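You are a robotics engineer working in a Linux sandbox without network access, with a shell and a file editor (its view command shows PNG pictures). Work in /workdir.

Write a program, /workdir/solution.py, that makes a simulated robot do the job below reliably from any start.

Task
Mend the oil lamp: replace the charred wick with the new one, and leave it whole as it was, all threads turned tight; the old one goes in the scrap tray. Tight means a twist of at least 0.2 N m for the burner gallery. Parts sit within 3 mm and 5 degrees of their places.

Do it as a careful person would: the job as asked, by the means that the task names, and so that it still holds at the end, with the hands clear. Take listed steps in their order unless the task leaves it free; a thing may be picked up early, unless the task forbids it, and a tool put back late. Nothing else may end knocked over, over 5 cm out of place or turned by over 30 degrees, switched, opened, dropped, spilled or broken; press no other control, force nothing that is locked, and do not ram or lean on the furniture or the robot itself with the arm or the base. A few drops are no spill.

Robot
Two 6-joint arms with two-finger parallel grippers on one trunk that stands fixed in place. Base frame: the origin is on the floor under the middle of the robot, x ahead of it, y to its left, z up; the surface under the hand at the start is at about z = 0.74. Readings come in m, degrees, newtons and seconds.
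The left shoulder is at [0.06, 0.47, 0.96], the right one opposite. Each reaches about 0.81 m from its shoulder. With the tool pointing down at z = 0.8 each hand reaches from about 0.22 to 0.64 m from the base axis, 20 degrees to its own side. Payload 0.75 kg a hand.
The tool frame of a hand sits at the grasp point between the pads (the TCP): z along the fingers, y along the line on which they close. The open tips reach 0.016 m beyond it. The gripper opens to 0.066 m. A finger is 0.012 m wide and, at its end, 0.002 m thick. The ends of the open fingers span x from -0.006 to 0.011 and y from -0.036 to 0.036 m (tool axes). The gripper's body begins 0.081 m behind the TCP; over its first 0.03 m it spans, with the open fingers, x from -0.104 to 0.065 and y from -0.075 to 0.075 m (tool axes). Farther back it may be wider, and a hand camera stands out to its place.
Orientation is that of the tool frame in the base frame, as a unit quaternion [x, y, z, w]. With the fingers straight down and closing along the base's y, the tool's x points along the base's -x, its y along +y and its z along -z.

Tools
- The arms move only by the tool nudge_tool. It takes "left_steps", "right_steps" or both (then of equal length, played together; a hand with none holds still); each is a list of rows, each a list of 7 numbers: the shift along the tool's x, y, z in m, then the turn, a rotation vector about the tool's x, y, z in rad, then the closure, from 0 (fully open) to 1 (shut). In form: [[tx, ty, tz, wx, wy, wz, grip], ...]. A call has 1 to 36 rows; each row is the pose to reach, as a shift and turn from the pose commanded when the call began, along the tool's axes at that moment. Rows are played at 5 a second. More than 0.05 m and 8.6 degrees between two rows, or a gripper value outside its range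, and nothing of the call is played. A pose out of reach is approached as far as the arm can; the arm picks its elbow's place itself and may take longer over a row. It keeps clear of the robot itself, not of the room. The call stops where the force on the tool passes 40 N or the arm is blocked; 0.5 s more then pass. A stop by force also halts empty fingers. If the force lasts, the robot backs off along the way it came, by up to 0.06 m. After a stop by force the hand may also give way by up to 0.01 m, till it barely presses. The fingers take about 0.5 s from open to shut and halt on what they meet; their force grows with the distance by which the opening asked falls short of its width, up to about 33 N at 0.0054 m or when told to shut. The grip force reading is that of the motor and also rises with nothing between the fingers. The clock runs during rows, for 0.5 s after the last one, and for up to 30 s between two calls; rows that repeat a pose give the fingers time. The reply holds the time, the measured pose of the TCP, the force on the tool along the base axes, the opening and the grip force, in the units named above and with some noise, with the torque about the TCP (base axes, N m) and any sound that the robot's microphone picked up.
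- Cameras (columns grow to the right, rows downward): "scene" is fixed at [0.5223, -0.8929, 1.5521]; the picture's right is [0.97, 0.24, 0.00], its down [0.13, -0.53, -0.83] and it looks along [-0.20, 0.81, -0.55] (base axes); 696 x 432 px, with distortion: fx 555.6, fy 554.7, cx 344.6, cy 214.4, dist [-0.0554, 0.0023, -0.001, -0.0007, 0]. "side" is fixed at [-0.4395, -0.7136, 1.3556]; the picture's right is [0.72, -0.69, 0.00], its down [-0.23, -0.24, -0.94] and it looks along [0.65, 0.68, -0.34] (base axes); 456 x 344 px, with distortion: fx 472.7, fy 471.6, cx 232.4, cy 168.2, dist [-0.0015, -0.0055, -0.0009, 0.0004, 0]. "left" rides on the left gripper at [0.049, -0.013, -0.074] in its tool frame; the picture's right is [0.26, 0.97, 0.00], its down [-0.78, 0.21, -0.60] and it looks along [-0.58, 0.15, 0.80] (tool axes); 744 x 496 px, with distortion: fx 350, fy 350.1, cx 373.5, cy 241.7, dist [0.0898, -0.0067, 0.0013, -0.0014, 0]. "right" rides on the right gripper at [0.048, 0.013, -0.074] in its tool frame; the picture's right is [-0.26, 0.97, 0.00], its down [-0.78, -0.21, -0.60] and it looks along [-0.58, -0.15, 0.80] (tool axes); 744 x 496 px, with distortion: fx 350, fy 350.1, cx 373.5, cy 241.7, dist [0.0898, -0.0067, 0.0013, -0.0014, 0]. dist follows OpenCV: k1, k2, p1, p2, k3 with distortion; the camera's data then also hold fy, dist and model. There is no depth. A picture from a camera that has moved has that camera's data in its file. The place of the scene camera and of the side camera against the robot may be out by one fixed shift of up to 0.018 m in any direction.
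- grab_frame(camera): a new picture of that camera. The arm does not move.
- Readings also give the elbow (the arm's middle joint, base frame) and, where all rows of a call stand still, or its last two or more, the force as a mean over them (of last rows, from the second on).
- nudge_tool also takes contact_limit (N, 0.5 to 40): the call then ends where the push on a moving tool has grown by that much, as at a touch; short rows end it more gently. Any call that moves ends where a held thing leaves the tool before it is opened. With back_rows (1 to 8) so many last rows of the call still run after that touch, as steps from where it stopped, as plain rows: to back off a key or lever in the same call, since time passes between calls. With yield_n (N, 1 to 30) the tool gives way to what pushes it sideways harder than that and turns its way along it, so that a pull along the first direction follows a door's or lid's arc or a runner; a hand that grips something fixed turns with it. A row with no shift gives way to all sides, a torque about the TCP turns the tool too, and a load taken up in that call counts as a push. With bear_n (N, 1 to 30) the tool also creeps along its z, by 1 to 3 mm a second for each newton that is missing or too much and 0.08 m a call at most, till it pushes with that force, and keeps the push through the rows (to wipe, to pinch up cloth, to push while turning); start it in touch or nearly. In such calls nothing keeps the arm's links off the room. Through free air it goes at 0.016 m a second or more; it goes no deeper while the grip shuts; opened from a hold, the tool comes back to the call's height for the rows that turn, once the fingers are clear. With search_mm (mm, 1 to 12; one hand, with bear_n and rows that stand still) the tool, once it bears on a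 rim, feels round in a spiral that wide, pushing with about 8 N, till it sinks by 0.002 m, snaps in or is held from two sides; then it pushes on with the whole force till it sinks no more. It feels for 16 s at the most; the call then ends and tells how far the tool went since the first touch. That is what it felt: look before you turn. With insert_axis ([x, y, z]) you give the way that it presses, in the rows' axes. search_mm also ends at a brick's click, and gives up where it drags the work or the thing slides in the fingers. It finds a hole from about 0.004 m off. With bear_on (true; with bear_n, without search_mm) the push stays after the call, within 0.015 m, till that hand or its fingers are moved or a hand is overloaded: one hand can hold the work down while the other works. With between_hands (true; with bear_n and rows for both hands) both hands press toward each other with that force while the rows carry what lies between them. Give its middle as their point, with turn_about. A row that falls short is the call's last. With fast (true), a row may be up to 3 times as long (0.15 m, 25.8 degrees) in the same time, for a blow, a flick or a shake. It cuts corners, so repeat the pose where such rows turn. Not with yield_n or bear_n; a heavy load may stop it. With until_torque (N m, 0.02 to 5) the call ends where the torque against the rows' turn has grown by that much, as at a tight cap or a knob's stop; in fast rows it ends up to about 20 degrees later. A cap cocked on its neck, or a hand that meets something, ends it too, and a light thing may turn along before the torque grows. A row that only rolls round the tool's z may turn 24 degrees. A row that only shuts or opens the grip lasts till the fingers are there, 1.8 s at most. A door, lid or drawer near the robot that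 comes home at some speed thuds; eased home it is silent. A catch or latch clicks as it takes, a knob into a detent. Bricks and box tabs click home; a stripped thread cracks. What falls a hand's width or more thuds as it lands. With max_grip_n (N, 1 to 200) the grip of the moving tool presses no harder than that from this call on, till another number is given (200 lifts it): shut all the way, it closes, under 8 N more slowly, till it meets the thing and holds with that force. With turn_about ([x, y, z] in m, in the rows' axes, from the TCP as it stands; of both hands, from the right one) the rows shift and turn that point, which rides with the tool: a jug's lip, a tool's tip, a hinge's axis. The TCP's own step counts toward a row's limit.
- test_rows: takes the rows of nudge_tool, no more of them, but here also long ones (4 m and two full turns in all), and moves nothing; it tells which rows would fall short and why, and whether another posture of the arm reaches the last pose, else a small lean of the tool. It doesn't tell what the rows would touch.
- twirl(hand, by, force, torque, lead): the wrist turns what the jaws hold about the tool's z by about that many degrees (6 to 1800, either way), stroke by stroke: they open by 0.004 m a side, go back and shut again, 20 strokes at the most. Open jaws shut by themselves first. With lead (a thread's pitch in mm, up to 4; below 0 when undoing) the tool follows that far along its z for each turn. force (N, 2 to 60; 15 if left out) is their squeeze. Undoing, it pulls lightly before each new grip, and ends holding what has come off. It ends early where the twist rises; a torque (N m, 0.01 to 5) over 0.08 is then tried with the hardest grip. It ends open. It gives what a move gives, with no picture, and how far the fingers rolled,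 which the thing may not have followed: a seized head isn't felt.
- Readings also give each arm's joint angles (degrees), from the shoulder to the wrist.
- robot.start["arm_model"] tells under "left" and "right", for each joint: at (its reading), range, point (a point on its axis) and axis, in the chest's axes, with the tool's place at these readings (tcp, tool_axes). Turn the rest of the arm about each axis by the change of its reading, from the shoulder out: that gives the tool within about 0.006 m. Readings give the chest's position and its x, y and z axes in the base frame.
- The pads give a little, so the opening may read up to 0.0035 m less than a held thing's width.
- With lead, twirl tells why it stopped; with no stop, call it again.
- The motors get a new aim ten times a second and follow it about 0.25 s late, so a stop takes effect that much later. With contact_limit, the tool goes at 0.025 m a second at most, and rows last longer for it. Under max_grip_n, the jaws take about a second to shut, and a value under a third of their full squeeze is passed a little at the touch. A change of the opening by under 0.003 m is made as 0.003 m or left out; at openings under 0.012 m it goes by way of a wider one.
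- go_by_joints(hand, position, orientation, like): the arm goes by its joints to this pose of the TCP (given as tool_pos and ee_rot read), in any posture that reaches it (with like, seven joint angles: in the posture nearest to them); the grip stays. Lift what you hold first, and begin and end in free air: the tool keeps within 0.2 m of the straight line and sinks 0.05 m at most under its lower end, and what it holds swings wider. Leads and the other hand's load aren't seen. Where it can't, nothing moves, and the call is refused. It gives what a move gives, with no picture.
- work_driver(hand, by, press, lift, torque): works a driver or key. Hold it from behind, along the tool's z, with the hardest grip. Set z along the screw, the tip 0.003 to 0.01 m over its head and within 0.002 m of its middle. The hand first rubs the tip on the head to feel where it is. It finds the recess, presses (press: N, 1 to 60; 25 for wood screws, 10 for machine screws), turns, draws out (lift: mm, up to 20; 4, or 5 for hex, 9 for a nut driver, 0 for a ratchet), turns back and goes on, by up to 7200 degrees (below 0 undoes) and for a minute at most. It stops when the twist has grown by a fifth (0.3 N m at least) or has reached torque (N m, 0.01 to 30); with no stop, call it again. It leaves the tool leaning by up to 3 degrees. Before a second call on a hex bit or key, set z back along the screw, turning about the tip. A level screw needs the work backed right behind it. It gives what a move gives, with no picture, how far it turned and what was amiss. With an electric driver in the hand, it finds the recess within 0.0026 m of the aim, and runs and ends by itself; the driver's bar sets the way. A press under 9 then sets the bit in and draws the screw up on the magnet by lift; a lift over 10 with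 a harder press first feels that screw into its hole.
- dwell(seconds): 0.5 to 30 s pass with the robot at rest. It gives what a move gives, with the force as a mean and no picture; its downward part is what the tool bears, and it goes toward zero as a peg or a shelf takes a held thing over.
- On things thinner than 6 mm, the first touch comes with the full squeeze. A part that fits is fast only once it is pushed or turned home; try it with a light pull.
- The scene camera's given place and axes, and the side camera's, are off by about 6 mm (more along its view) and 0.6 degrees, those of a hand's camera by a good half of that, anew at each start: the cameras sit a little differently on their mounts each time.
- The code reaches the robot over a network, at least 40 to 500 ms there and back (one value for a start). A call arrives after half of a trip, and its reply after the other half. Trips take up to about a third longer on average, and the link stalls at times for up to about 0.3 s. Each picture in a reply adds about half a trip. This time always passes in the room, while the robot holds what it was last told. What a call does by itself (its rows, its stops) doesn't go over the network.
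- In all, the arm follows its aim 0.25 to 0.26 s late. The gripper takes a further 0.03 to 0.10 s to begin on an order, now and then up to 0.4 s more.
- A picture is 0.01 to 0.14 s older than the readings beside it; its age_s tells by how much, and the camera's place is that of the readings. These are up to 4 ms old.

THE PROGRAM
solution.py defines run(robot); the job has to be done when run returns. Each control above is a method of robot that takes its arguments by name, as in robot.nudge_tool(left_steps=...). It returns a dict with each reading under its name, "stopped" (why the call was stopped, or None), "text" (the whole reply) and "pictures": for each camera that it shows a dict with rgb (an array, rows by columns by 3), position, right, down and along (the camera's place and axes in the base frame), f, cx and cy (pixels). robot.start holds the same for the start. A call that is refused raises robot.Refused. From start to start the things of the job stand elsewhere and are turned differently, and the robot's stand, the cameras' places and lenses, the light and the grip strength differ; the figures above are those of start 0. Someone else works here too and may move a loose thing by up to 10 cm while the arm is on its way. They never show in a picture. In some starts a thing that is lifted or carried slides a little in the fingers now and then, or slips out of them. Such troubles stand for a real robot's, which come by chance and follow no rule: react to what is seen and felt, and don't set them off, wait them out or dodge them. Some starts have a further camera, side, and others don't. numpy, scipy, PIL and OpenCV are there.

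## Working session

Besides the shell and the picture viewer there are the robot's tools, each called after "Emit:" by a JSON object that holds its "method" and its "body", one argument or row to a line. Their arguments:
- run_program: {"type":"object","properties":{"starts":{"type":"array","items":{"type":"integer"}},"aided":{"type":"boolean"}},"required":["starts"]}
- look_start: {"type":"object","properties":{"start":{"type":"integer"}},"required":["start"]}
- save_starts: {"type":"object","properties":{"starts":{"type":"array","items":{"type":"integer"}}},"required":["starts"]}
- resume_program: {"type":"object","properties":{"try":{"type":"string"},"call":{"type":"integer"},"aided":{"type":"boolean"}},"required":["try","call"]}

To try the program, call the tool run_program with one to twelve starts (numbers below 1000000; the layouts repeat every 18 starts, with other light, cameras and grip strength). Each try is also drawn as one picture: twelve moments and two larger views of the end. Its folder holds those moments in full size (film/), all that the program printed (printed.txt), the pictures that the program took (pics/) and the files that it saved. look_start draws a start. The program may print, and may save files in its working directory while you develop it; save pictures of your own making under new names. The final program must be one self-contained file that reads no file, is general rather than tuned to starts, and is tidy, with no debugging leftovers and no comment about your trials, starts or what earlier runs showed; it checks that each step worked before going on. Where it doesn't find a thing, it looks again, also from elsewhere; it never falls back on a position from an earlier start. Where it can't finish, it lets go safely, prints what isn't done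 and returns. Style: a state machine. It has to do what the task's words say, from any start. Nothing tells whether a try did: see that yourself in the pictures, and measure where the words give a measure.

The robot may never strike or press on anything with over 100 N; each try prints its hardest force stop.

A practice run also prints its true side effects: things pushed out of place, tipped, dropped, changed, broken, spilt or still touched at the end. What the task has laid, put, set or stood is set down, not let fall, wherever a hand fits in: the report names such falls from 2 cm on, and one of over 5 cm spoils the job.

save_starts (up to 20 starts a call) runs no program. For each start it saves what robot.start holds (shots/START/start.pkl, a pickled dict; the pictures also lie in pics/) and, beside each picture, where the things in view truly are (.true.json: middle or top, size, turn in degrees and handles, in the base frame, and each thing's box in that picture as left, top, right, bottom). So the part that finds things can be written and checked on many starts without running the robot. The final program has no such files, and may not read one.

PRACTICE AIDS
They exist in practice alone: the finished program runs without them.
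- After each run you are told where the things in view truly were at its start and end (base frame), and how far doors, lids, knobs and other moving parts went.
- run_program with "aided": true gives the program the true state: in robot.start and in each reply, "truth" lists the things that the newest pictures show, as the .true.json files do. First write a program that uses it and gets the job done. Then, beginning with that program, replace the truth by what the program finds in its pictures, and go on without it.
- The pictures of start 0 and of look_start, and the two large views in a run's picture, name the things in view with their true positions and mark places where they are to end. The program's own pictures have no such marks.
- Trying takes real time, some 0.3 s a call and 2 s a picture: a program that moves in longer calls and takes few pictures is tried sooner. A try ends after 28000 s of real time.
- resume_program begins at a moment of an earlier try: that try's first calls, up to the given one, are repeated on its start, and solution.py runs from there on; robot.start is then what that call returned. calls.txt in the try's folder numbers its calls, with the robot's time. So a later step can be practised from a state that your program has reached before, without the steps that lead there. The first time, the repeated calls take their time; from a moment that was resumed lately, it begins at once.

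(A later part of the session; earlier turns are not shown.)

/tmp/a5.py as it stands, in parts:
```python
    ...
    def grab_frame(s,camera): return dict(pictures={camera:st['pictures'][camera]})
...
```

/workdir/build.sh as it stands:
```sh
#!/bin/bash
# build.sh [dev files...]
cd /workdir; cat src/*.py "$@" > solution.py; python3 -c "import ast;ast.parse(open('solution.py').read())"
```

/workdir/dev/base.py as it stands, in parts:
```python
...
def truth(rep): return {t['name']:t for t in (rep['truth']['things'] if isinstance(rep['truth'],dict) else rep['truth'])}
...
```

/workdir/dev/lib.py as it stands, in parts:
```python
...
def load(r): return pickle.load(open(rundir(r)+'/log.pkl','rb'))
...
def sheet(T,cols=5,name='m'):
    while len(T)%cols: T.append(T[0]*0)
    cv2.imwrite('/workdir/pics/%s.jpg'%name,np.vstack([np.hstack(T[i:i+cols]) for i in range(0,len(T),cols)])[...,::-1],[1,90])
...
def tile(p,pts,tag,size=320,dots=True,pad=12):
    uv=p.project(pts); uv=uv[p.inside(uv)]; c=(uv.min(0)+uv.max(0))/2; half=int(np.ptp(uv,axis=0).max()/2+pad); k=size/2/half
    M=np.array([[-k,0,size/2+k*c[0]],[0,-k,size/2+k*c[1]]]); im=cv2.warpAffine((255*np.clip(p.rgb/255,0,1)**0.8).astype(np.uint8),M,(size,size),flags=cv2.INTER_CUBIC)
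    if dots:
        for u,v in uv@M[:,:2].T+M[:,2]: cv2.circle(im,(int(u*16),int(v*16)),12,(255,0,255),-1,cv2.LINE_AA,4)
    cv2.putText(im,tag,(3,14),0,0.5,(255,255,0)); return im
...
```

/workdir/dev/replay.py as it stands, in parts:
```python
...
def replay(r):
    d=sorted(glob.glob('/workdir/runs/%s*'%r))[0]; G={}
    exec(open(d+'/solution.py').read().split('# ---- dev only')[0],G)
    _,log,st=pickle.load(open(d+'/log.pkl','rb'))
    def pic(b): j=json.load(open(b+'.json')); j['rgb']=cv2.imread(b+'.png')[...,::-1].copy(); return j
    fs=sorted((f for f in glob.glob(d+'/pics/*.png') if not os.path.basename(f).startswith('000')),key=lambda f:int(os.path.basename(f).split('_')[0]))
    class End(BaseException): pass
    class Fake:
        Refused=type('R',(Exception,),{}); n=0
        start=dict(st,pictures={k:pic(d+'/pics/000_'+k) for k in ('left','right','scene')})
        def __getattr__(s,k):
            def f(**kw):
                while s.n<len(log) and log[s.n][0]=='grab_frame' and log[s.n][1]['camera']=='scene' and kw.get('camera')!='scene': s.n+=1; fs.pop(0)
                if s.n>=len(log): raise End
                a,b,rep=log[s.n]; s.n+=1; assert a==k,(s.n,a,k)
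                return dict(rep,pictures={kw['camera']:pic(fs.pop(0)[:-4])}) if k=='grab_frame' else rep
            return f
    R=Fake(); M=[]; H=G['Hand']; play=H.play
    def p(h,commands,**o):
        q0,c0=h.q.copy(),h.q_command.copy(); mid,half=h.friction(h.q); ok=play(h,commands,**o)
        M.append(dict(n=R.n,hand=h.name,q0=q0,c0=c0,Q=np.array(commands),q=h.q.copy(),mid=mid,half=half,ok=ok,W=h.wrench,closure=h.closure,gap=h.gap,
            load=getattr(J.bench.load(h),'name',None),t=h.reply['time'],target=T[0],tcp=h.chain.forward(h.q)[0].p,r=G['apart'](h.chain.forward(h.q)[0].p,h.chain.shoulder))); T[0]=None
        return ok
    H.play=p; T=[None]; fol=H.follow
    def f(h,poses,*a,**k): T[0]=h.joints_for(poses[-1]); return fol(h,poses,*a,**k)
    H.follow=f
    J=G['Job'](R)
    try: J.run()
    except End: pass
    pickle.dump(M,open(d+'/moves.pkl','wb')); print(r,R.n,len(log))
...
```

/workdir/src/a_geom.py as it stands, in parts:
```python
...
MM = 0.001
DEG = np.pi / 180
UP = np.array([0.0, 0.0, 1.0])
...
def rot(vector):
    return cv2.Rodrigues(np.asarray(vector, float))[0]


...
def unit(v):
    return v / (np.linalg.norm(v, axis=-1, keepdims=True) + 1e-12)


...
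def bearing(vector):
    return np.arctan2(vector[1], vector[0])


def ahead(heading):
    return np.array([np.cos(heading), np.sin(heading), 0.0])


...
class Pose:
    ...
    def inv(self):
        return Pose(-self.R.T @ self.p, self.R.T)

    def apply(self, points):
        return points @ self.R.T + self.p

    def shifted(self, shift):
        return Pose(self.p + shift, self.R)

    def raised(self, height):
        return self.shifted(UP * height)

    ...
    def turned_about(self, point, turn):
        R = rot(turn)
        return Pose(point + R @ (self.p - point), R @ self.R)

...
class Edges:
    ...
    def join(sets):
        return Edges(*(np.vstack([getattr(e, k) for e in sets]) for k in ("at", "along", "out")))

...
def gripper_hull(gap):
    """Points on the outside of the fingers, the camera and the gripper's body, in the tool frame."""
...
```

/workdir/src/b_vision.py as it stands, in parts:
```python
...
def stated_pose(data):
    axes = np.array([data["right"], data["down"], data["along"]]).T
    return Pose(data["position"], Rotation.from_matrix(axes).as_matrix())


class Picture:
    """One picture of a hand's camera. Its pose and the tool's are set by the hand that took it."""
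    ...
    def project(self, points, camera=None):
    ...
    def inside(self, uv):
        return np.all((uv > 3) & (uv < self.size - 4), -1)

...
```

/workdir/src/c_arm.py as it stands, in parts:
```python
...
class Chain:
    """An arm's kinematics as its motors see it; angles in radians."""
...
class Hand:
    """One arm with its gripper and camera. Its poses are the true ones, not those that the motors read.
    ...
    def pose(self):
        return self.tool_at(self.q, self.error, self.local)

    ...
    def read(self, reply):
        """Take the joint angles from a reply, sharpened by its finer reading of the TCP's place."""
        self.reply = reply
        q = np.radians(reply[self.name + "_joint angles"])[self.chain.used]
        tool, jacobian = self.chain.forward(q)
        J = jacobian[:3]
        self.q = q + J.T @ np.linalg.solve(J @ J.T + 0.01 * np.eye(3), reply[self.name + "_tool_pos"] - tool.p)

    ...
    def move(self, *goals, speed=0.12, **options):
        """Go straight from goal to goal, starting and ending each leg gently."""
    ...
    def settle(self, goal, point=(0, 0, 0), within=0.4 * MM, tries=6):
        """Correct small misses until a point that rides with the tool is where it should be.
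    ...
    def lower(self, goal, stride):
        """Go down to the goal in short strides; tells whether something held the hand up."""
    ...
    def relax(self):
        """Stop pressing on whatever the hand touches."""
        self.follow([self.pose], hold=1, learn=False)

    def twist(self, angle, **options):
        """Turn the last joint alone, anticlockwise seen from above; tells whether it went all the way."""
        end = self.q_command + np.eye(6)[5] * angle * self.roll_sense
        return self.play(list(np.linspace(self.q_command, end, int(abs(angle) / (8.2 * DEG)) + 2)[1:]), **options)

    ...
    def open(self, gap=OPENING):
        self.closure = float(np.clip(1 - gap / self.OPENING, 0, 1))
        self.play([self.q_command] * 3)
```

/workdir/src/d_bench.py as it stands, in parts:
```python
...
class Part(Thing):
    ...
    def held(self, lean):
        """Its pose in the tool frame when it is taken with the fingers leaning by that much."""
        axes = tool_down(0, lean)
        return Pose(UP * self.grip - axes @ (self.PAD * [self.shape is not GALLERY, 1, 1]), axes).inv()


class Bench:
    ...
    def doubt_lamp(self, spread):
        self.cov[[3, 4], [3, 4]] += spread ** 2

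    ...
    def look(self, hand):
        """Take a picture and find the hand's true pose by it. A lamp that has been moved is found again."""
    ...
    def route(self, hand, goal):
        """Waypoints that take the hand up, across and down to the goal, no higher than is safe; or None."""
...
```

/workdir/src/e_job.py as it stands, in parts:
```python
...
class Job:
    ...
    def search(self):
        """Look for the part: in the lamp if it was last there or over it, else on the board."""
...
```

```bash
cd /workdir
python3 - <<'E'
exec(open('/workdir/dev/lib.py').read())
import re
for d in sorted(glob.glob('/workdir/runs/01[4569]_start*')):
    r=os.path.basename(d)
    try: S,L,st=load(r+'/')  if False else pickle.load(open(d+'/log.pkl','rb'))
    except Exception as e: continue
    lines=open(d+'/log.txt').read().split('\n')
    for i,l in enumerate(lines):
        if '== lift wick tube' in l and l.strip().endswith('mat'):
            n=int(l.split()[0]); sh=lines[i-1]
            s=[s for s in S if s['n']>n][0]; s0=[s for s in S if s['n']<=n][-1]
            T=s['truth']; T0=s0['truth']; head=np.degrees(bearing(-s['tool'][1][:,0]))
            w=T.get('charred wick'); t=T.get('wick tube')
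            print(r,n,' '.join(sh.split()[3:7]),'head %.0f'%head,'tube yaw',T0.get('wick tube',{}).get('yaw'),t and t['yaw'],'wick yaw',w and w['yaw'],'wick z',w and w['foot_top_z'][0],'tube z',t and t['foot_top_z'][0],'dxy',w and t and (np.array(w['centre'][:2])-t['centre'][:2])*1e3,w and w['tilt'])
E
```

```text
014_start0 134 gap 33.4 grip 32.5 head -48 tube yaw -89.0 -89.0 wick yaw -89.0 wick z 0.844 tube z 0.9 dxy [ 0.00 -1.00] 0
015_start1 134 gap 33.5 grip 23.1 head -49 tube yaw -89.0 -89.0 wick yaw -91.0 wick z 0.844 tube z 0.898 dxy [ 0.00  0.00] 0
015_start3 143 gap 33.5 grip 31.2 head -49 tube yaw -90.0 -90.0 wick yaw -90.0 wick z 0.844 tube z 0.9 dxy [ 0.00  1.00] 0
016_start1 128 gap 33.5 grip 23.3 head -49 tube yaw -89.0 -89.0 wick yaw -90.0 wick z 0.893 tube z 0.898 dxy [-1.00  0.00] 2
016_start14 131 gap 33.6 grip 32.5 head -42 tube yaw -89.0 -89.0 wick yaw -89.0 wick z 0.844 tube z 0.899 dxy [ 0.00  0.00] 0
016_start2 128 gap 33.6 grip 22.5 head -49 tube yaw -90.0 -90.0 wick yaw -90.0 wick z 0.897 tube z 0.9 dxy [-1.00 -1.00] 0
016_start4 132 gap 33.8 grip 19.9 head -40 tube yaw -90.0 -90.0 wick yaw -90.0 wick z 0.844 tube z 0.898 dxy [-2.00  0.00] 0
016_start5 134 gap 33.5 grip 29.5 head -49 tube yaw -89.0 -89.0 wick yaw -90.0 wick z 0.844 tube z 0.898 dxy [ 0.00  0.00] 0
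016_start6 161 gap 33.3 grip 33.0 head -52 tube yaw -89.0 -89.0 wick yaw -90.0 wick z 0.844 tube z 0.898 dxy [ 0.00 -1.00] 0
016_start7 132 gap 33.4 grip 30.9 head -50 tube yaw -90.0 -90.0 wick yaw -90.0 wick z 0.896 tube z 0.899 dxy [ 0.00  0.00] 0
016_start8 161 gap 33.6 grip 33.1 head -41 tube yaw -87.0 -87.0 wick yaw -87.0 wick z 0.844 tube z 0.9 dxy [ 0.00  0.00] 0
019_start10 144 gap 34.0 grip 9.2 head -48 tube yaw -90.0 -89.0 wick yaw -89.0 wick z 0.844 tube z 0.897 dxy [-1.00 -1.00] 0
019_start11 140 gap 34.1 grip 9.2 head -45 tube yaw -91.0 -91.0 wick yaw -90.0 wick z 0.844 tube z 0.901 dxy [-1.00  1.00] 0
019_start13 129 gap 34.2 grip 7.0 head -49 tube yaw -90.0 -89.0 wick yaw -88.0 wick z 0.844 tube z 0.899 dxy [ 1.00  1.00] 0
019_start16 144 gap 33.8 grip 7.7 head -48 tube yaw -87.0 -86.0 wick yaw -86.0 wick z 0.896 tube z 0.899 dxy [ 0.00 -1.00] 0
019_start16 180 gap 33.8 grip 7.6 head -48 tube yaw -86.0 -86.0 wick yaw -86.0 wick z 0.896 tube z 0.899 dxy [-1.00  0.00] 1
019_start16 216 gap 33.8 grip 7.7 head -48 tube yaw -85.0 -85.0 wick yaw -85.0 wick z 0.898 tube z 0.901 dxy [-1.00  0.00] 0
019_start16 253 gap 33.8 grip 7.5 head -48 tube yaw -85.0 -82.0 wick yaw -82.0 wick z 0.898 tube z 0.901 dxy [-1.00  0.00] 1
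019_start16 302 gap 33.8 grip 7.3 head -48 tube yaw -82.0 -82.0 wick yaw -82.0 wick z 0.899 tube z 0.902 dxy [ 1.00  0.00] 0
019_start16 339 gap 33.8 grip 7.4 head -47 tube yaw -82.0 -82.0 wick yaw -82.0 wick z 0.896 tube z 0.899 dxy [ 1.00  0.00] 0
019_start16 377 gap 33.8 grip 7.9 head -48 tube yaw -82.0 -82.0 wick yaw -82.0 wick z 0.897 tube z 0.9 dxy [ 0.00  0.00] 1
019_start16 414 gap 33.8 grip 8.1 head -48 tube yaw -82.0 -82.0 wick yaw -82.0 wick z 0.897 tube z 0.9 dxy [ 1.00  0.00] 0
019_start16 453 gap 33.8 grip 7.6 head -48 tube yaw -83.0 -83.0 wick yaw -83.0 wick z 0.898 tube z 0.901 dxy [ 1.00  0.00] 0
019_start16 490 gap 33.8 grip 8.3 head -48 tube yaw -83.0 -83.0 wick yaw -83.0 wick z 0.897 tube z 0.901 dxy [ 0.00  0.00] 1
019_start16 528 gap 33.8 grip 8.1 head -48 tube yaw -83.0 -83.0 wick yaw -101.0 wick z 0.844 tube z 0.899 dxy [-1.00  1.00] 0
019_start17 124 gap 33.9 grip 8.6 head -42 tube yaw -90.0 -90.0 wick yaw -90.0 wick z 0.844 tube z 0.901 dxy [ 0.00  0.00] 0
019_start19 138 gap 33.9 grip 7.2 head -49 tube yaw -87.0 -86.0 wick yaw -88.0 wick z 0.844 tube z 0.899 dxy [ 0.00  1.00] 0
019_start2 152 gap 34.2 grip 8.4 head -49 tube yaw -90.0 -90.0 wick yaw -89.0 wick z 0.844 tube z 0.898 dxy [-2.00 -2.00] 0
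019_start20 143 gap 34.2 grip 7.6 head -49 tube yaw -90.0 -90.0 wick yaw -90.0 wick z 0.844 tube z 0.897 dxy [-2.00  1.00] 0
019_start7 131 gap 34.2 grip 8.7 head -50 tube yaw -90.0 -89.0 wick yaw -89.0 wick z 0.896 tube z 0.899 dxy [ 0.00  0.00] 0
019_start7 166 gap 33.8 grip 8.9 head -51 tube yaw -89.0 -89.0 wick yaw -89.0 wick z 0.844 tube z 0.899 dxy [-1.00  0.00] 0
019_start9 132 gap 34.0 grip 8.9 head -50 tube yaw -90.0 -90.0 wick yaw -90.0 wick z 0.896 tube z 0.898 dxy [ 0.00  0.00] 0
019_start9 170 gap 34.0 grip 9.5 head -49 tube yaw -89.0 -90.0 wick yaw -90.0 wick z 0.895 tube z 0.898 dxy [ 0.00  0.00] 0
019_start9 210 gap 34.0 grip 8.2 head -50 tube yaw -89.0 -88.0 wick yaw -90.0 wick z 0.873 tube z 0.9 dxy [ 0.00  0.00] 3
019_start9 245 gap 33.8 grip 9.7 head -50 tube yaw -87.0 -87.0 wick yaw -94.0 wick z 0.895 tube z 0.898 dxy [ 1.00  0.00] 0
019_start9 279 gap 33.8 grip 8.3 head -49 tube yaw -86.0 -86.0 wick yaw -93.0 wick z 0.844 tube z 0.9 dxy [ 0.00  0.00] 0
```

```bash
cd /workdir && W=130 dev/lg 019_start16 176 184 | grep -v "cal ok\|fit"; cat > dev/x4.py <<'E'

RESUME=('019_start16',179)
_shut=Hand.shut
def _exp(h,force=200):
    if SPY.n<RESUME[1]: return _shut(h,force)
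    b=JOB.bench; part=b.tube; head0=h.heading
    def z():
        SPY.grab_frame(camera='scene'); w,t=SPY.truth['charred wick'],SPY.truth['wick tube']
        return 'wick %+.0f tube %+.0f yaws %.0f %.0f'%(w['foot_top_z'][0]*1e3-844,t['foot_top_z'][0]*1e3-847,w['yaw'],t['yaw'])
    def trial(dz=0,dh=0,lean=0,dx=0,force=200,first=False):
        if not first:
            g=(Pose(b.lamp.pose.p+UP*(part.seat+dz*MM),rot(UP*(head0+dh*DEG)))@part.held(lean*DEG).inv())
            g=g.shifted(g.R[:,0]*dx*MM)
            h.move(g,speed=0.05); b.look(h); h.settle(g,within=0.6*MM,tries=3)
        _shut(h,force); gap=h.gap; h.relax(); start=h.pose; h.move(start.raised(14*MM),speed=0.03,learn=False); a=z()
        h.lower(start.raised(-2*MM),8*MM); h.relax(); h.open(part.width+18*MM); b.doubt_lamp(1*MM)
        print('dz',dz,'dh',dh,'lean',lean,'dx',dx,'F',force,'gap %.1f'%(gap*1e3),'->',a,flush=True)
    trial(force=9,first=True)
    for kw in ({},dict(dz=8),{},dict(dh=20),{},dict(dh=-20),{},dict(dx=3),dict(dx=-3),{},dict(dz=4),dict(dz=-4),dict(lean=15),{},dict(dh=10),dict(dh=-10),dict(dh=45),dict(dh=30),dict(force=4),{},dict(dz=12)):
        trial(**kw)
    raise SystemExit
Hand.shut=_exp
E
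./build.sh dev/hook.py dev/x4.py
```

```text
176 336 go z 148.7 off [-0.21 -0.10 -0.19] 0.13 W [0.84 -1.10 1.88 0.07 0.06 -0.01] gap 51.0 
177 338 go z 135.6 off [-0.40 0.22 0.12] 0.21 W [0.94 -1.12 1.97 0.08 0.07 0.00] gap 51.0 
178 340 go z 121.8 off [-0.95 -0.18 -0.28] 0.44 W [-0.49 0.47 0.95 0.05 0.08 0.01] gap 51.0 
178 340 lower -> False
179 342 go z 121.6 off [0.33 0.27 0.52] 0.09 W [-4.24 4.60 -0.34 -0.09 -0.05 0.04] gap 51.0 
180 345 shut gap 33.8 grip 7.6 W [-4.07 4.15 -0.06 -0.03 0.01 -0.01]
180 345 == lift wick tube left lean 0 -> mat
181 346 go z 122.2 off [0.27 -0.12 0.39] 0.08 W [-0.80 1.20 -1.00 -0.09 -0.06 -0.02] gap 33.8 
182 348 go z 126.0 off [0.64 -0.02 -0.23] 0.19 W [0.49 -0.69 -2.25 -0.02 -0.05 -0.01] gap 33.8 
183 350 go z 174.1 off [0.43 -0.25 0.25] 0.20 W [0.13 0.14 -2.87 -0.06 -0.08 -0.03] gap 33.8 
```

Emit:
{"method": "resume_program", "body": {
  "try": "019_start16",
  "call": 179,
  "aided": true
}}

```text
start 16: the program ran to its end; ended at 740 s after 270 calls; force stops 0; side effects: none; picture: runs/022_start16/film.png
truly, at the start (base frame, m): new wick middle [0.34, -0.051, 0.772], turned 127.0 degrees; wick tube middle [0.41, 0.075, 0.862], turned -90.0 degrees; flame spreader middle [0.41, 0.075, 0.882], turned -90.0 degrees; lamp chimney middle [0.41, 0.075, 0.926], turned -90.0 degrees; burner gallery middle [0.41, 0.075, 0.856], turned -90.0 degrees; charred wick middle [0.41, 0.075, 0.864], turned -90.0 degrees; lamp scrap top [0.443, -0.128, 0.756], turned 97.0 degrees; oil lamp middle [0.41, 0.075, 0.816], turned -90.0 degrees; parts board middle [0.37, 0.075, 0.746], turned -90.0 degrees; scrap tray middle [0.443, -0.128, 0.761], turned 97.0 degrees; leaflet middle [0.643, 0.063, 0.873], turned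 -88.0 degrees
truly, at the end (base frame, m): new wick middle [0.34, -0.051, 0.772], turned 127.0 degrees; wick tube middle [0.409, 0.081, 0.862], turned -82.0 degrees; flame spreader middle [0.385, 0.207, 0.768], turned -46.0 degrees; lamp chimney middle [0.459, 0.344, 0.822], turned -61.0 degrees; burner gallery middle [0.46, 0.207, 0.768], turned 27.0 degrees; charred wick middle [0.408, 0.08, 0.864], turned -89.0 degrees; lamp scrap top [0.443, -0.128, 0.756], turned 97.0 degrees; oil lamp middle [0.409, 0.08, 0.816], turned -87.0 degrees; parts board middle [0.37, 0.075, 0.746], turned -90.0 degrees; leaflet middle [0.643, 0.063, 0.873], turned -88.0 degrees; scrap tray middle [0.443, -0.128, 0.761], turned 97.0 degrees
the wick has come along with its tube, which goes back
dz 0 dh 0 lean 0 dx 0 F 9 gap 33.8 -> wick +15 tube +15 yaws -86 -86
dz 0 dh 0 lean 0 dx 0 F 200 gap 33.3 -> wick +0 tube +14 yaws -86 -86
dz 8 dh 0 lean 0 dx 0 F 200 gap 33.3 -> wick +0 tube +15 yaws -86 -85
dz 0 dh 0 lean 0 dx 0 F 200 gap 33.3 -> wick +0 tube +15 yaws -85 -85
dz 0 dh 20 lean 0 dx 0 F 200 gap 33.3 -> wick +0 tube +15 yaws -87 -85
dz 0 dh 0 lean 0 dx 0 F 200 gap 33.3 -> wick +0 tube +13 yaws -87 -84
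dz 0 dh -20 lean 0 dx 0 F 200 gap 33.3 -> wick +0 tube +13 yaws -87 -83
dz 0 dh 0 lean 0 dx 0 F 200 gap 33.3 -> wick +0 tube +14 yaws -86 -83
dz 0 dh 0 lean 0 dx 3 F 200 gap 33.3 -> wick +0 tube +14 yaws -87 -83
dz 0 dh 0 lean 0 dx -3 F 200 gap 33.3 -> wick +0 tube +12 yaws -86 -83
dz 0 dh 0 lean 0 dx 0 F 200 gap 33.3 -> wick +0 tube +15 yaws -84 -81
dz 4 dh 0 lean 0 dx 0 F 200 gap 33.3 -> wick +0 tube +17 yaws -85 -80
dz -4 dh 0 lean 0 dx 0 F 200 gap 33.3 -> wick +15 tube +15 yaws -87 -80
dz 0 dh 0 lean 15 dx 0 F 200 gap 33.3 -> wick +14 tube +14 yaws -88 -80
dz 0 dh 0 lean 0 dx 0 F 200 gap 33.3 -> wick +15 tube +15 yaws -88 -80
dz 0 dh 10 lean 0 dx 0 F 200 gap 33.5 -> wick +13 tube +13 yaws -88 -81
dz 0 dh -10 lean 0 dx 0 F 200 gap 33.8 -> wick +0 tube +16 yaws -87 -81
dz 0 dh 45 lean 0 dx 0 F 200 gap 33.3 -> wick +0 tube +17 yaws -86 -81
dz 0 dh 30 lean 0 dx 0 F 200 gap 33.5 -> wick +0 tube +15 yaws -87 -81
dz 0 dh 0 lean 0 dx 0 F 4 gap 34.1 -> wick +15 tube +16 yaws -88 -80
dz 0 dh 0 lean 0 dx 0 F 200 gap 33.3 -> wick +13 tube +13 yaws -89 -81
dz 12 dh 0 lean 0 dx 0 F 200 gap 33.3 -> wick +13 tube +13 yaws -89 -82
calls 449 time 739.5 cpu 24
```

```bash
cd /workdir
cat > dev/x4.py <<'E'

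RESUME=('019_start16',179)
_shut=Hand.shut
def _exp(h,force=200):
    if SPY.n<RESUME[1]: return _shut(h,force)
    b=JOB.bench; part=b.tube; head0=h.heading
    def z(tag):
        SPY.grab_frame(camera='scene'); w,t,l=SPY.truth['charred wick'],SPY.truth['wick tube'],SPY.truth['oil lamp']
        print(tag,'w%+.0f t%+.0f yaws %.0f %.0f'%(w['foot_top_z'][0]*1e3-844,t['foot_top_z'][0]*1e3-847,w['yaw'],t['yaw']),'xy',*[(np.array(k['centre'][:2])*1e3).round().astype(int).tolist() for k in (t,w,l)],flush=True)
        return w['foot_top_z'][0]>0.848
    _shut(h,9); h.relax(); start=h.pose; h.move(start.raised(12*MM),speed=0.03,learn=False); z('up'); up=h.pose
    _shut(h,200); z('hard')
    def tests():
        for a in (15,-30,15): h.twist(a*DEG); h.relax(); yield 'twist %d'%a
        for r in (1.5,2.5,3.5):
            for a in (0,180,90,270): h.move(up.shifted(ahead(a*DEG)*r*MM),speed=0.02,learn=False); yield 'side %.1f %d'%(r,a)
        h.move(up,speed=0.02,learn=False)
        for a in (0,180,90,270): h.move(up.turned_about(up.p,ahead(a*DEG)*3*DEG),speed=0.02,learn=False); yield 'tilt %d'%a
    for t in tests():
        if not z(t): break
    raise SystemExit
Hand.shut=_exp
E
./build.sh dev/hook.py dev/x4.py
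```

```text
(no output)
```

Emit:
{"method": "resume_program", "body": {
  "try": "019_start16",
  "call": 179,
  "aided": true
}}

```text
start 16: the program ran to its end; ended at 385 s after 27 calls; force stops 0; side effects: lamp tube is still touched; picture: runs/023_start16/film.png
truly, at the start (base frame, m): new wick middle [0.34, -0.051, 0.772], turned 127.0 degrees; wick tube middle [0.41, 0.075, 0.862], turned -90.0 degrees; flame spreader middle [0.41, 0.075, 0.882], turned -90.0 degrees; lamp chimney middle [0.41, 0.075, 0.926], turned -90.0 degrees; burner gallery middle [0.41, 0.075, 0.856], turned -90.0 degrees; charred wick middle [0.41, 0.075, 0.864], turned -90.0 degrees; lamp scrap top [0.443, -0.128, 0.756], turned 97.0 degrees; oil lamp middle [0.41, 0.075, 0.816], turned -90.0 degrees; parts board middle [0.37, 0.075, 0.746], turned -90.0 degrees; scrap tray middle [0.443, -0.128, 0.761], turned 97.0 degrees; leaflet middle [0.643, 0.063, 0.873], turned -88.0 degrees
truly, at the end (base frame, m): new wick middle [0.34, -0.051, 0.772], turned 127.0 degrees; wick tube middle [0.406, 0.081, 0.875], turned -85.0 degrees; flame spreader middle [0.384, 0.207, 0.768], turned -46.0 degrees; lamp chimney middle [0.459, 0.345, 0.822], turned -61.0 degrees; burner gallery middle [0.46, 0.207, 0.768], turned 27.0 degrees; charred wick middle [0.407, 0.081, 0.864], turned -87.0 degrees; lamp scrap top [0.443, -0.128, 0.756], turned 97.0 degrees; oil lamp middle [0.408, 0.08, 0.816], turned -87.0 degrees; parts board middle [0.37, 0.075, 0.746], turned -90.0 degrees; leaflet middle [0.643, 0.063, 0.873], turned -88.0 degrees; scrap tray middle [0.443, -0.128, 0.761], turned 97.0 degrees
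the wick has come along with its tube, which goes back
up w+12 t+11 yaws -86 -86 xy [409, 81] [408, 81] [408, 80]
hard w+15 t+15 yaws -86 -86 xy [409, 80] [409, 80] [408, 80]
twist 15 w+15 t+15 yaws -71 -71 xy [409, 80] [409, 80] [408, 80]
twist -30 w+14 t+14 yaws -100 -100 xy [410, 81] [409, 81] [408, 80]
twist 15 w+16 t+16 yaws -85 -85 xy [409, 80] [408, 80] [408, 80]
side 1.5 0 w+14 t+13 yaws -85 -85 xy [410, 81] [409, 81] [408, 80]
side 1.5 180 w+11 t+11 yaws -85 -85 xy [409, 81] [408, 81] [408, 80]
side 1.5 90 w+11 t+11 yaws -85 -85 xy [409, 82] [408, 81] [408, 80]
side 1.5 270 w+12 t+12 yaws -85 -85 xy [409, 80] [408, 80] [408, 80]
side 2.5 0 w+12 t+12 yaws -86 -86 xy [410, 81] [409, 81] [408, 80]
side 2.5 180 w+0 t+12 yaws -86 -85 xy [406, 81] [407, 81] [408, 80]
calls 206 time 384.3 cpu 16
```

```bash
cd /workdir
python3 - <<'E'
exec(open('/workdir/dev/lib.py').read())
T=[]
for d in sorted(glob.glob('/workdir/shots/*'),key=lambda s:int(s.split('/')[-1])):
    st=pickle.load(open(d+'/start.pkl','rb'))
    for cam in ('scene','side'):
        if cam not in st['pictures']: continue
        data=st['pictures'][cam]; p=Picture(data,1.0); p.rgb=data['rgb'].astype(np.float32); p.pose=stated_pose(data)
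        for h in ('left','right'):
            tool=Pose(st[h+'_tool_pos'],Rotation.from_quat(st[h+'_ee_rot']).as_matrix())
            pts=tool.apply(np.vstack([gripper_hull(0.066),[[0,0,-0.25]]])); uv=p.project(pts)
            if p.inside(uv).all():
                v=tool.inv().apply(p.pose.p[None])[0]; T.append((np.ptp(uv,axis=0).max(),d.split('/')[-1],cam,h,unit(v),p,tool))
for name,k in (('along z',2),('along y',1),('along x',0)):
    print(name,[(t[1],t[2],t[3],int(t[0]),round(float(t[4][k]),2)) for t in sorted(T,key=lambda t:-abs(t[4][k]))[:4]])
out=[]
for k in (2,1,0):
    for t in sorted(T,key=lambda t:-abs(t[4][k])*t[0]**0.2)[:2]:
        p,tool=t[5:]; pts=tool.apply(np.vstack([gripper_hull(0.066),[[0,0,-0.25]]]))
        im=tile(p,pts,'%s %s %s'%t[1:4],size=500,dots=False,pad=4); 
        uv=p.project(pts); c=(uv.min(0)+uv.max(0))/2; half=int(np.ptp(uv,axis=0).max()/2+4); kk=250/half
        im=(255*(im/255.)**0.6).astype(np.uint8)
        box=tool.apply(np.array([[-104,-75,-81],[65,-75,-81],[65,75,-81],[-104,75,-81],[-104,-75,-81],[-104,-75,-111]])*MM)
        q=(250-(p.project(box)-c)*kk).astype(np.int32); cv2.polylines(im,[q],False,(255,0,255),1)
        out.append(im[::-1,::-1].copy())
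sheet(out,3)
c=Chain(st,'left'); print('joints in tool frame',c.tool.inv().apply(c.points)*1e3,np.degrees(c.limits))
E
```

```text
along z [('3', 'scene', 'right', 235, -0.99), ('13', 'scene', 'right', 102, -0.6), ('14', 'scene', 'right', 105, -0.55), ('12', 'scene', 'right', 230, -0.55)]
along y [('8', 'side', 'right', 110, 0.98), ('4', 'side', 'right', 115, 0.95), ('11', 'scene', 'right', 133, 0.89), ('6', 'scene', 'right', 134, 0.88)]
along x [('10', 'scene', 'left', 151, 0.76), ('14', 'side', 'right', 133, 0.73), ('0', 'side', 'right', 131, 0.71), ('1', 'scene', 'right', 103, -0.69)]
joints in tool frame [[ 275.86  221.38  182.40]
 [ 276.32  221.68  134.41]
 [ 232.66  186.26 -166.25]
 [  77.52   62.05 -188.59]
 [  -0.10   -0.06 -199.81]
 [   0.00   -0.01  -95.01]] [[-175.00  175.00]
 [-104.00   70.00]
 [   2.00  178.00]
 [-175.00  175.00]
 [-105.00  126.00]
 [-175.00  175.00]]
```

View /workdir/pics/m.jpg

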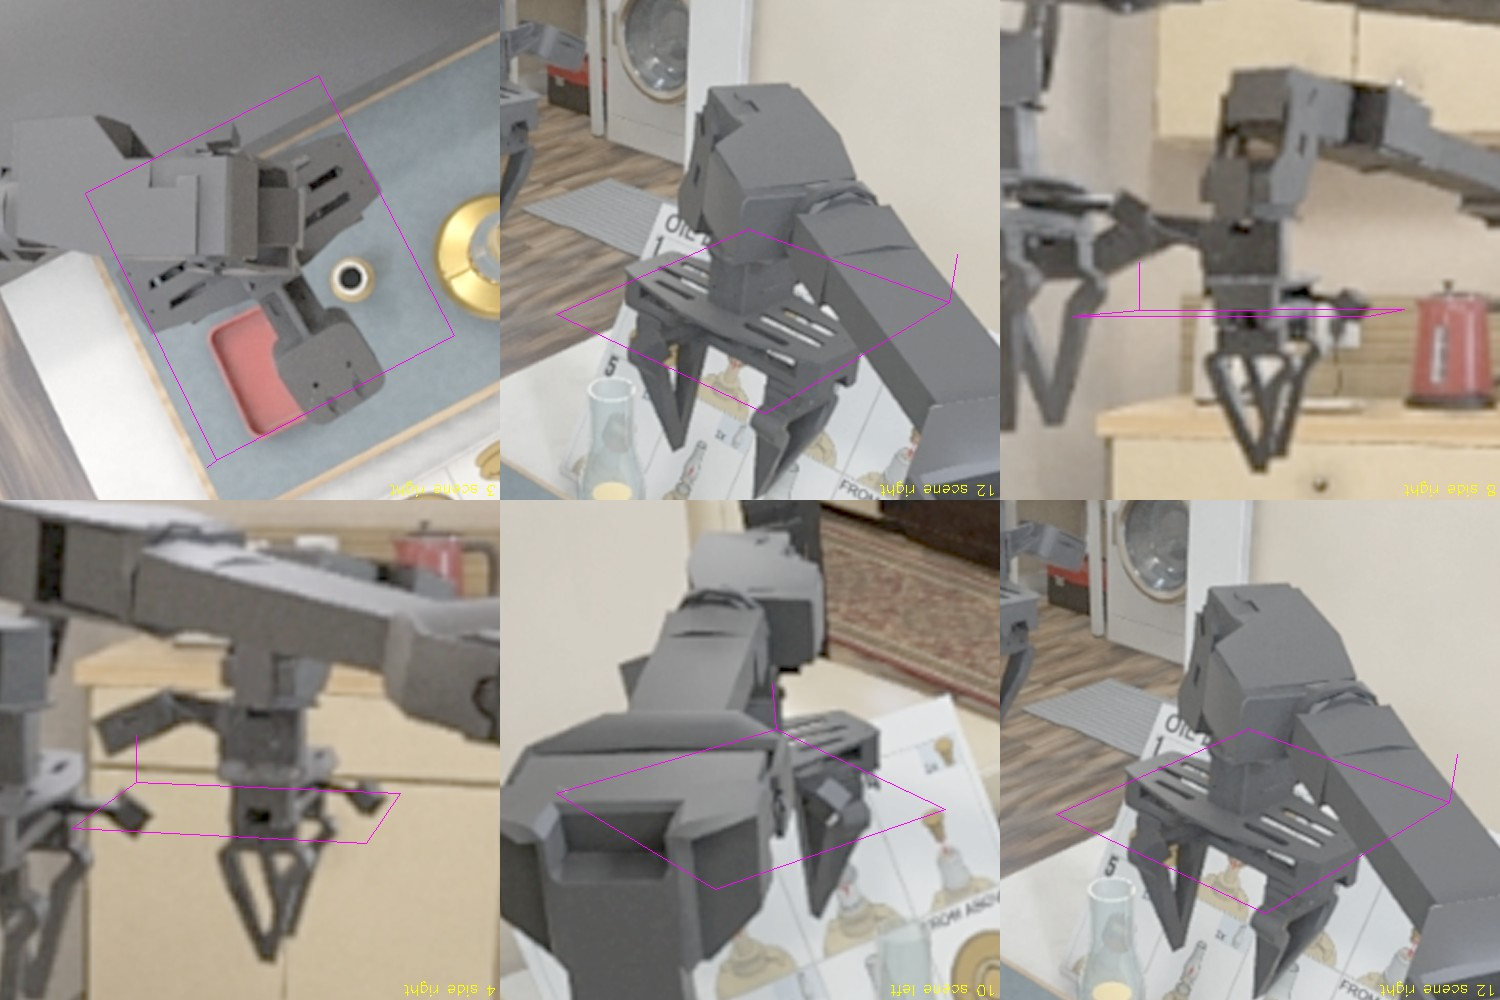

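```bash
cd /workdir
python3 - <<'E'
exec(open('/workdir/dev/lib.py').read())
for d in sorted(glob.glob('/workdir/runs/01[4569]_start*')+glob.glob('/workdir/runs/021_start*')):
    try: S,L,st=pickle.load(open(d+'/log.pkl','rb'))
    except Exception as e: continue
    last={}
    for s in S:
        for k,t in s['truth'].items():
            if 'centre' not in t or k=='leaflet': continue
            nm={'lamp chimney':'chimney','oil lamp':'lamp'}.get(k,k); c=np.array(t['centre']); on=s['things'].get(nm,(0,0,'x'))[2]
            if k in last:
                n0,c0,on0,tag0,h0=last[k]
                if np.hypot(*(c-c0)[:2])>0.012 and abs(c[2]-c0[2])<0.003 and on0==on and on in('mat',None,'x') and not any(x['things'].get(nm,(0,0,0))[2] in('left','right') for x in S if n0<x['n']<s['n']):
                    print(os.path.basename(d),k,'moved %.0f'%(np.hypot(*(c-c0)[:2])*1e3),c0[:2],'->',c[:2],'between',n0,tag0,'|',s['n'],s['tag'],'hand-thing',np.round((h0-c0)*1e3),np.round((s['tool'][0]-c0)*1e3))
            last[k]=(s['n'],c,on,s['tag'],s['tool'][0])
E
```

```text
016_start4 wick tube moved 90 [ 0.36  0.26] -> [ 0.43  0.31] between 207 insert new wick | 209 grasp wick tube hand-thing [ 109.00 -136.00  149.00] [ 6.00 -1.00 45.00]
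019_start12 lamp chimney moved 13 [ 0.34  0.11] -> [ 0.36  0.12] between 43 search chimney | 45 search chimney hand-thing [-14.00  41.00  41.00] [ 53.00  37.00  41.00]
019_start12 lamp chimney moved 39 [ 0.36  0.12] -> [ 0.39  0.13] between 45 search chimney | 47 search chimney hand-thing [ 41.00  33.00  42.00] [-92.00  38.00  42.00]
019_start17 new wick moved 77 [ 0.39  0.03] -> [ 0.34  0.09] between 166 set_down charred wick | 168 grasp new wick hand-thing [  36.00 -114.00   58.00] [-6.00 -9.00 50.00]
019_start20 wick tube moved 92 [ 0.26  0.26] -> [ 0.27  0.17] between 222 insert new wick | 224 grasp wick tube hand-thing [ 108.00 -143.00  154.00] [ 2.00 -7.00 47.00]
021_start1 new wick moved 83 [ 0.39 -0.03] -> [ 0.30 -0.01] between 23 survey  | 25 grasp new wick hand-thing [-96.00  19.00 277.00] [  1.00   6.00  48.00]
021_start13 new wick moved 87 [ 0.34 -0.01] -> [ 0.26  0.03] between 14 grasp new wick | 31 grasp chimney hand-thing [ 1.00 -2.00 49.00] [  24.00  131.00  255.00]
```

```bash
cd /workdir && cat > dev/stats.py <<'E'
"""stats.py RUNPREFIX : per start: insertion looks, fit quality at grasp/release, tightening"""
import sys,glob,re,os,numpy as np,collections
Q=collections.defaultdict(list)
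for d in sorted(glob.glob('/workdir/runs/%s*'%sys.argv[1]),key=lambda s:int(s.split('start')[-1])):
    L=open(d+'/log.txt').read().split('\n'); segs=[]
    for l in L:
        if ' == ' in l: segs.append([' '.join(l.split()[3:]),int(l.split()[0]),[]])
        elif segs: segs[-1][2].append(l)
    out=[]
    for name,n,ls in segs:
        w=name.split(); part=' '.join(w[1:w.index('lean')-1])
        fits=[l for l in ls if ' fit '+part in l] if part else []
        if w[0]=='insert': out.append('%s:%d'%(part.split()[-1][:4],sum(' cal ' in l for l in ls)))
        if w[0] in('insert','set_down','tighten','grasp') and fits and 'in tool' not in fits[-1]:
            Q[w[0],part].append(float(re.search(r' q (\S+)',fits[-1])[1]))
        if w[0]=='tighten':
            W=[re.search(r'W \[(.*?)\]',l)[1].split() for l in ls if ' W [' in l]; T=[float(x[5]) for x in W]; k=int(np.argmax(T))
            out.append('T%.2f>%s'%(T[k],T[k+1:k+3]))
    F=max([np.linalg.norm(np.array(m.split(),float)[:3]) for m in re.findall(r'W \[(.*?)\]','\n'.join(L))] or [0])
    print(os.path.basename(d),*out,'Fmax %.0f'%F,'badcal',sum('cal BAD' in l for l in L),'trouble',sum(' !! ' in l for l in L))
if len(sys.argv)>2:
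    for k,v in sorted(Q.items()): print(k,np.sort(v)[:6].tolist(),'n',len(v))
E
python3 dev/stats.py 019 q
```

```text
019_start2 wick:4 tube:4 spre:4 gall:3 T0.38>[0.04, 0.0] chim:4 Fmax 16 badcal 0 trouble 1
019_start7 tube:4 wick:4 tube:4 spre:6 gall:3 T0.36>[0.05, 0.03] chim:4 Fmax 17 badcal 0 trouble 0
019_start9 tube:4 tube:4 tube:4 tube:4 wick:4 tube:4 spre:4 gall:3 T0.36>[-0.03, 0.01] chim:4 Fmax 18 badcal 0 trouble 0
019_start10 wick:4 tube:4 spre:4 gall:3 T0.37>[-0.05, -0.01] chim:4 Fmax 18 badcal 0 trouble 0
019_start11 wick:4 tube:4 spre:4 gall:3 T0.39>[0.06, -0.05] chim:4 Fmax 19 badcal 0 trouble 0
019_start12 Fmax 11 badcal 1 trouble 6
019_start13 wick:4 tube:4 spre:4 gall:3 T0.37>[-0.04, 0.0] chim:4 Fmax 19 badcal 0 trouble 0
019_start15 Fmax 10 badcal 1 trouble 6
019_start16 tube:4 tube:4 tube:4 tube:6 tube:4 tube:4 tube:4 tube:4 tube:4 tube:4 wick:4 tube:4 spre:4 gall:3 T0.38>[0.11, 0.02] chim:4 Fmax 17 badcal 0 trouble 0
019_start17 wick:4 tube:4 spre:4 gall:3 T0.38>[0.01, 0.01] chim:4 Fmax 15 badcal 0 trouble 1
019_start19 wick:4 tube:4 spre:4 gall:3 T0.39>[-0.01, 0.03] chim:0 Fmax 19 badcal 0 trouble 6
019_start20 wick:4 Fmax 16 badcal 0 trouble 6
('grasp', 'burner gallery') [0.43, 0.47, 0.58, 0.75, 0.75, 0.75] n 22
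('grasp', 'charred wick') [0.57, 0.57, 0.59, 0.6, 0.63, 0.64] n 11
('grasp', 'chimney') [0.6, 0.61, 0.62, 0.63, 0.63, 0.63] n 22
('grasp', 'flame spreader') [0.72, 0.74, 0.74, 0.77, 0.77, 0.78] n 19
('grasp', 'new wick') [0.18, 0.7, 0.74, 0.75, 0.76, 0.76] n 11
('grasp', 'wick tube') [0.0, 0.69, 0.7, 0.71, 0.72, 0.72] n 35
('insert', 'chimney') [0.62, 0.64, 0.64, 0.66, 0.66, 0.66] n 8
('insert', 'flame spreader') [0.87, 0.89, 0.89, 0.91, 0.93, 0.93] n 9
('insert', 'new wick') [0.63, 0.65, 0.66, 0.69, 0.7, 0.7] n 10
('insert', 'wick tube') [0.68, 0.69, 0.7, 0.72, 0.72, 0.73] n 24
('set_down', 'burner gallery') [0.73, 0.76, 0.76, 0.77, 0.77, 0.78] n 10
('set_down', 'charred wick') [0.63, 0.65, 0.66, 0.68, 0.7, 0.71] n 11
('set_down', 'chimney') [0.62, 0.69, 0.69, 0.69, 0.69, 0.7] n 10
('set_down', 'flame spreader') [0.8, 0.8, 0.82, 0.83, 0.83, 0.85] n 10
('set_down', 'wick tube') [0.79, 0.8, 0.8, 0.81, 0.83, 0.83] n 10
('tighten', 'burner gallery') [0.77, 0.79, 0.79, 0.8, 0.82, 0.83] n 9
```

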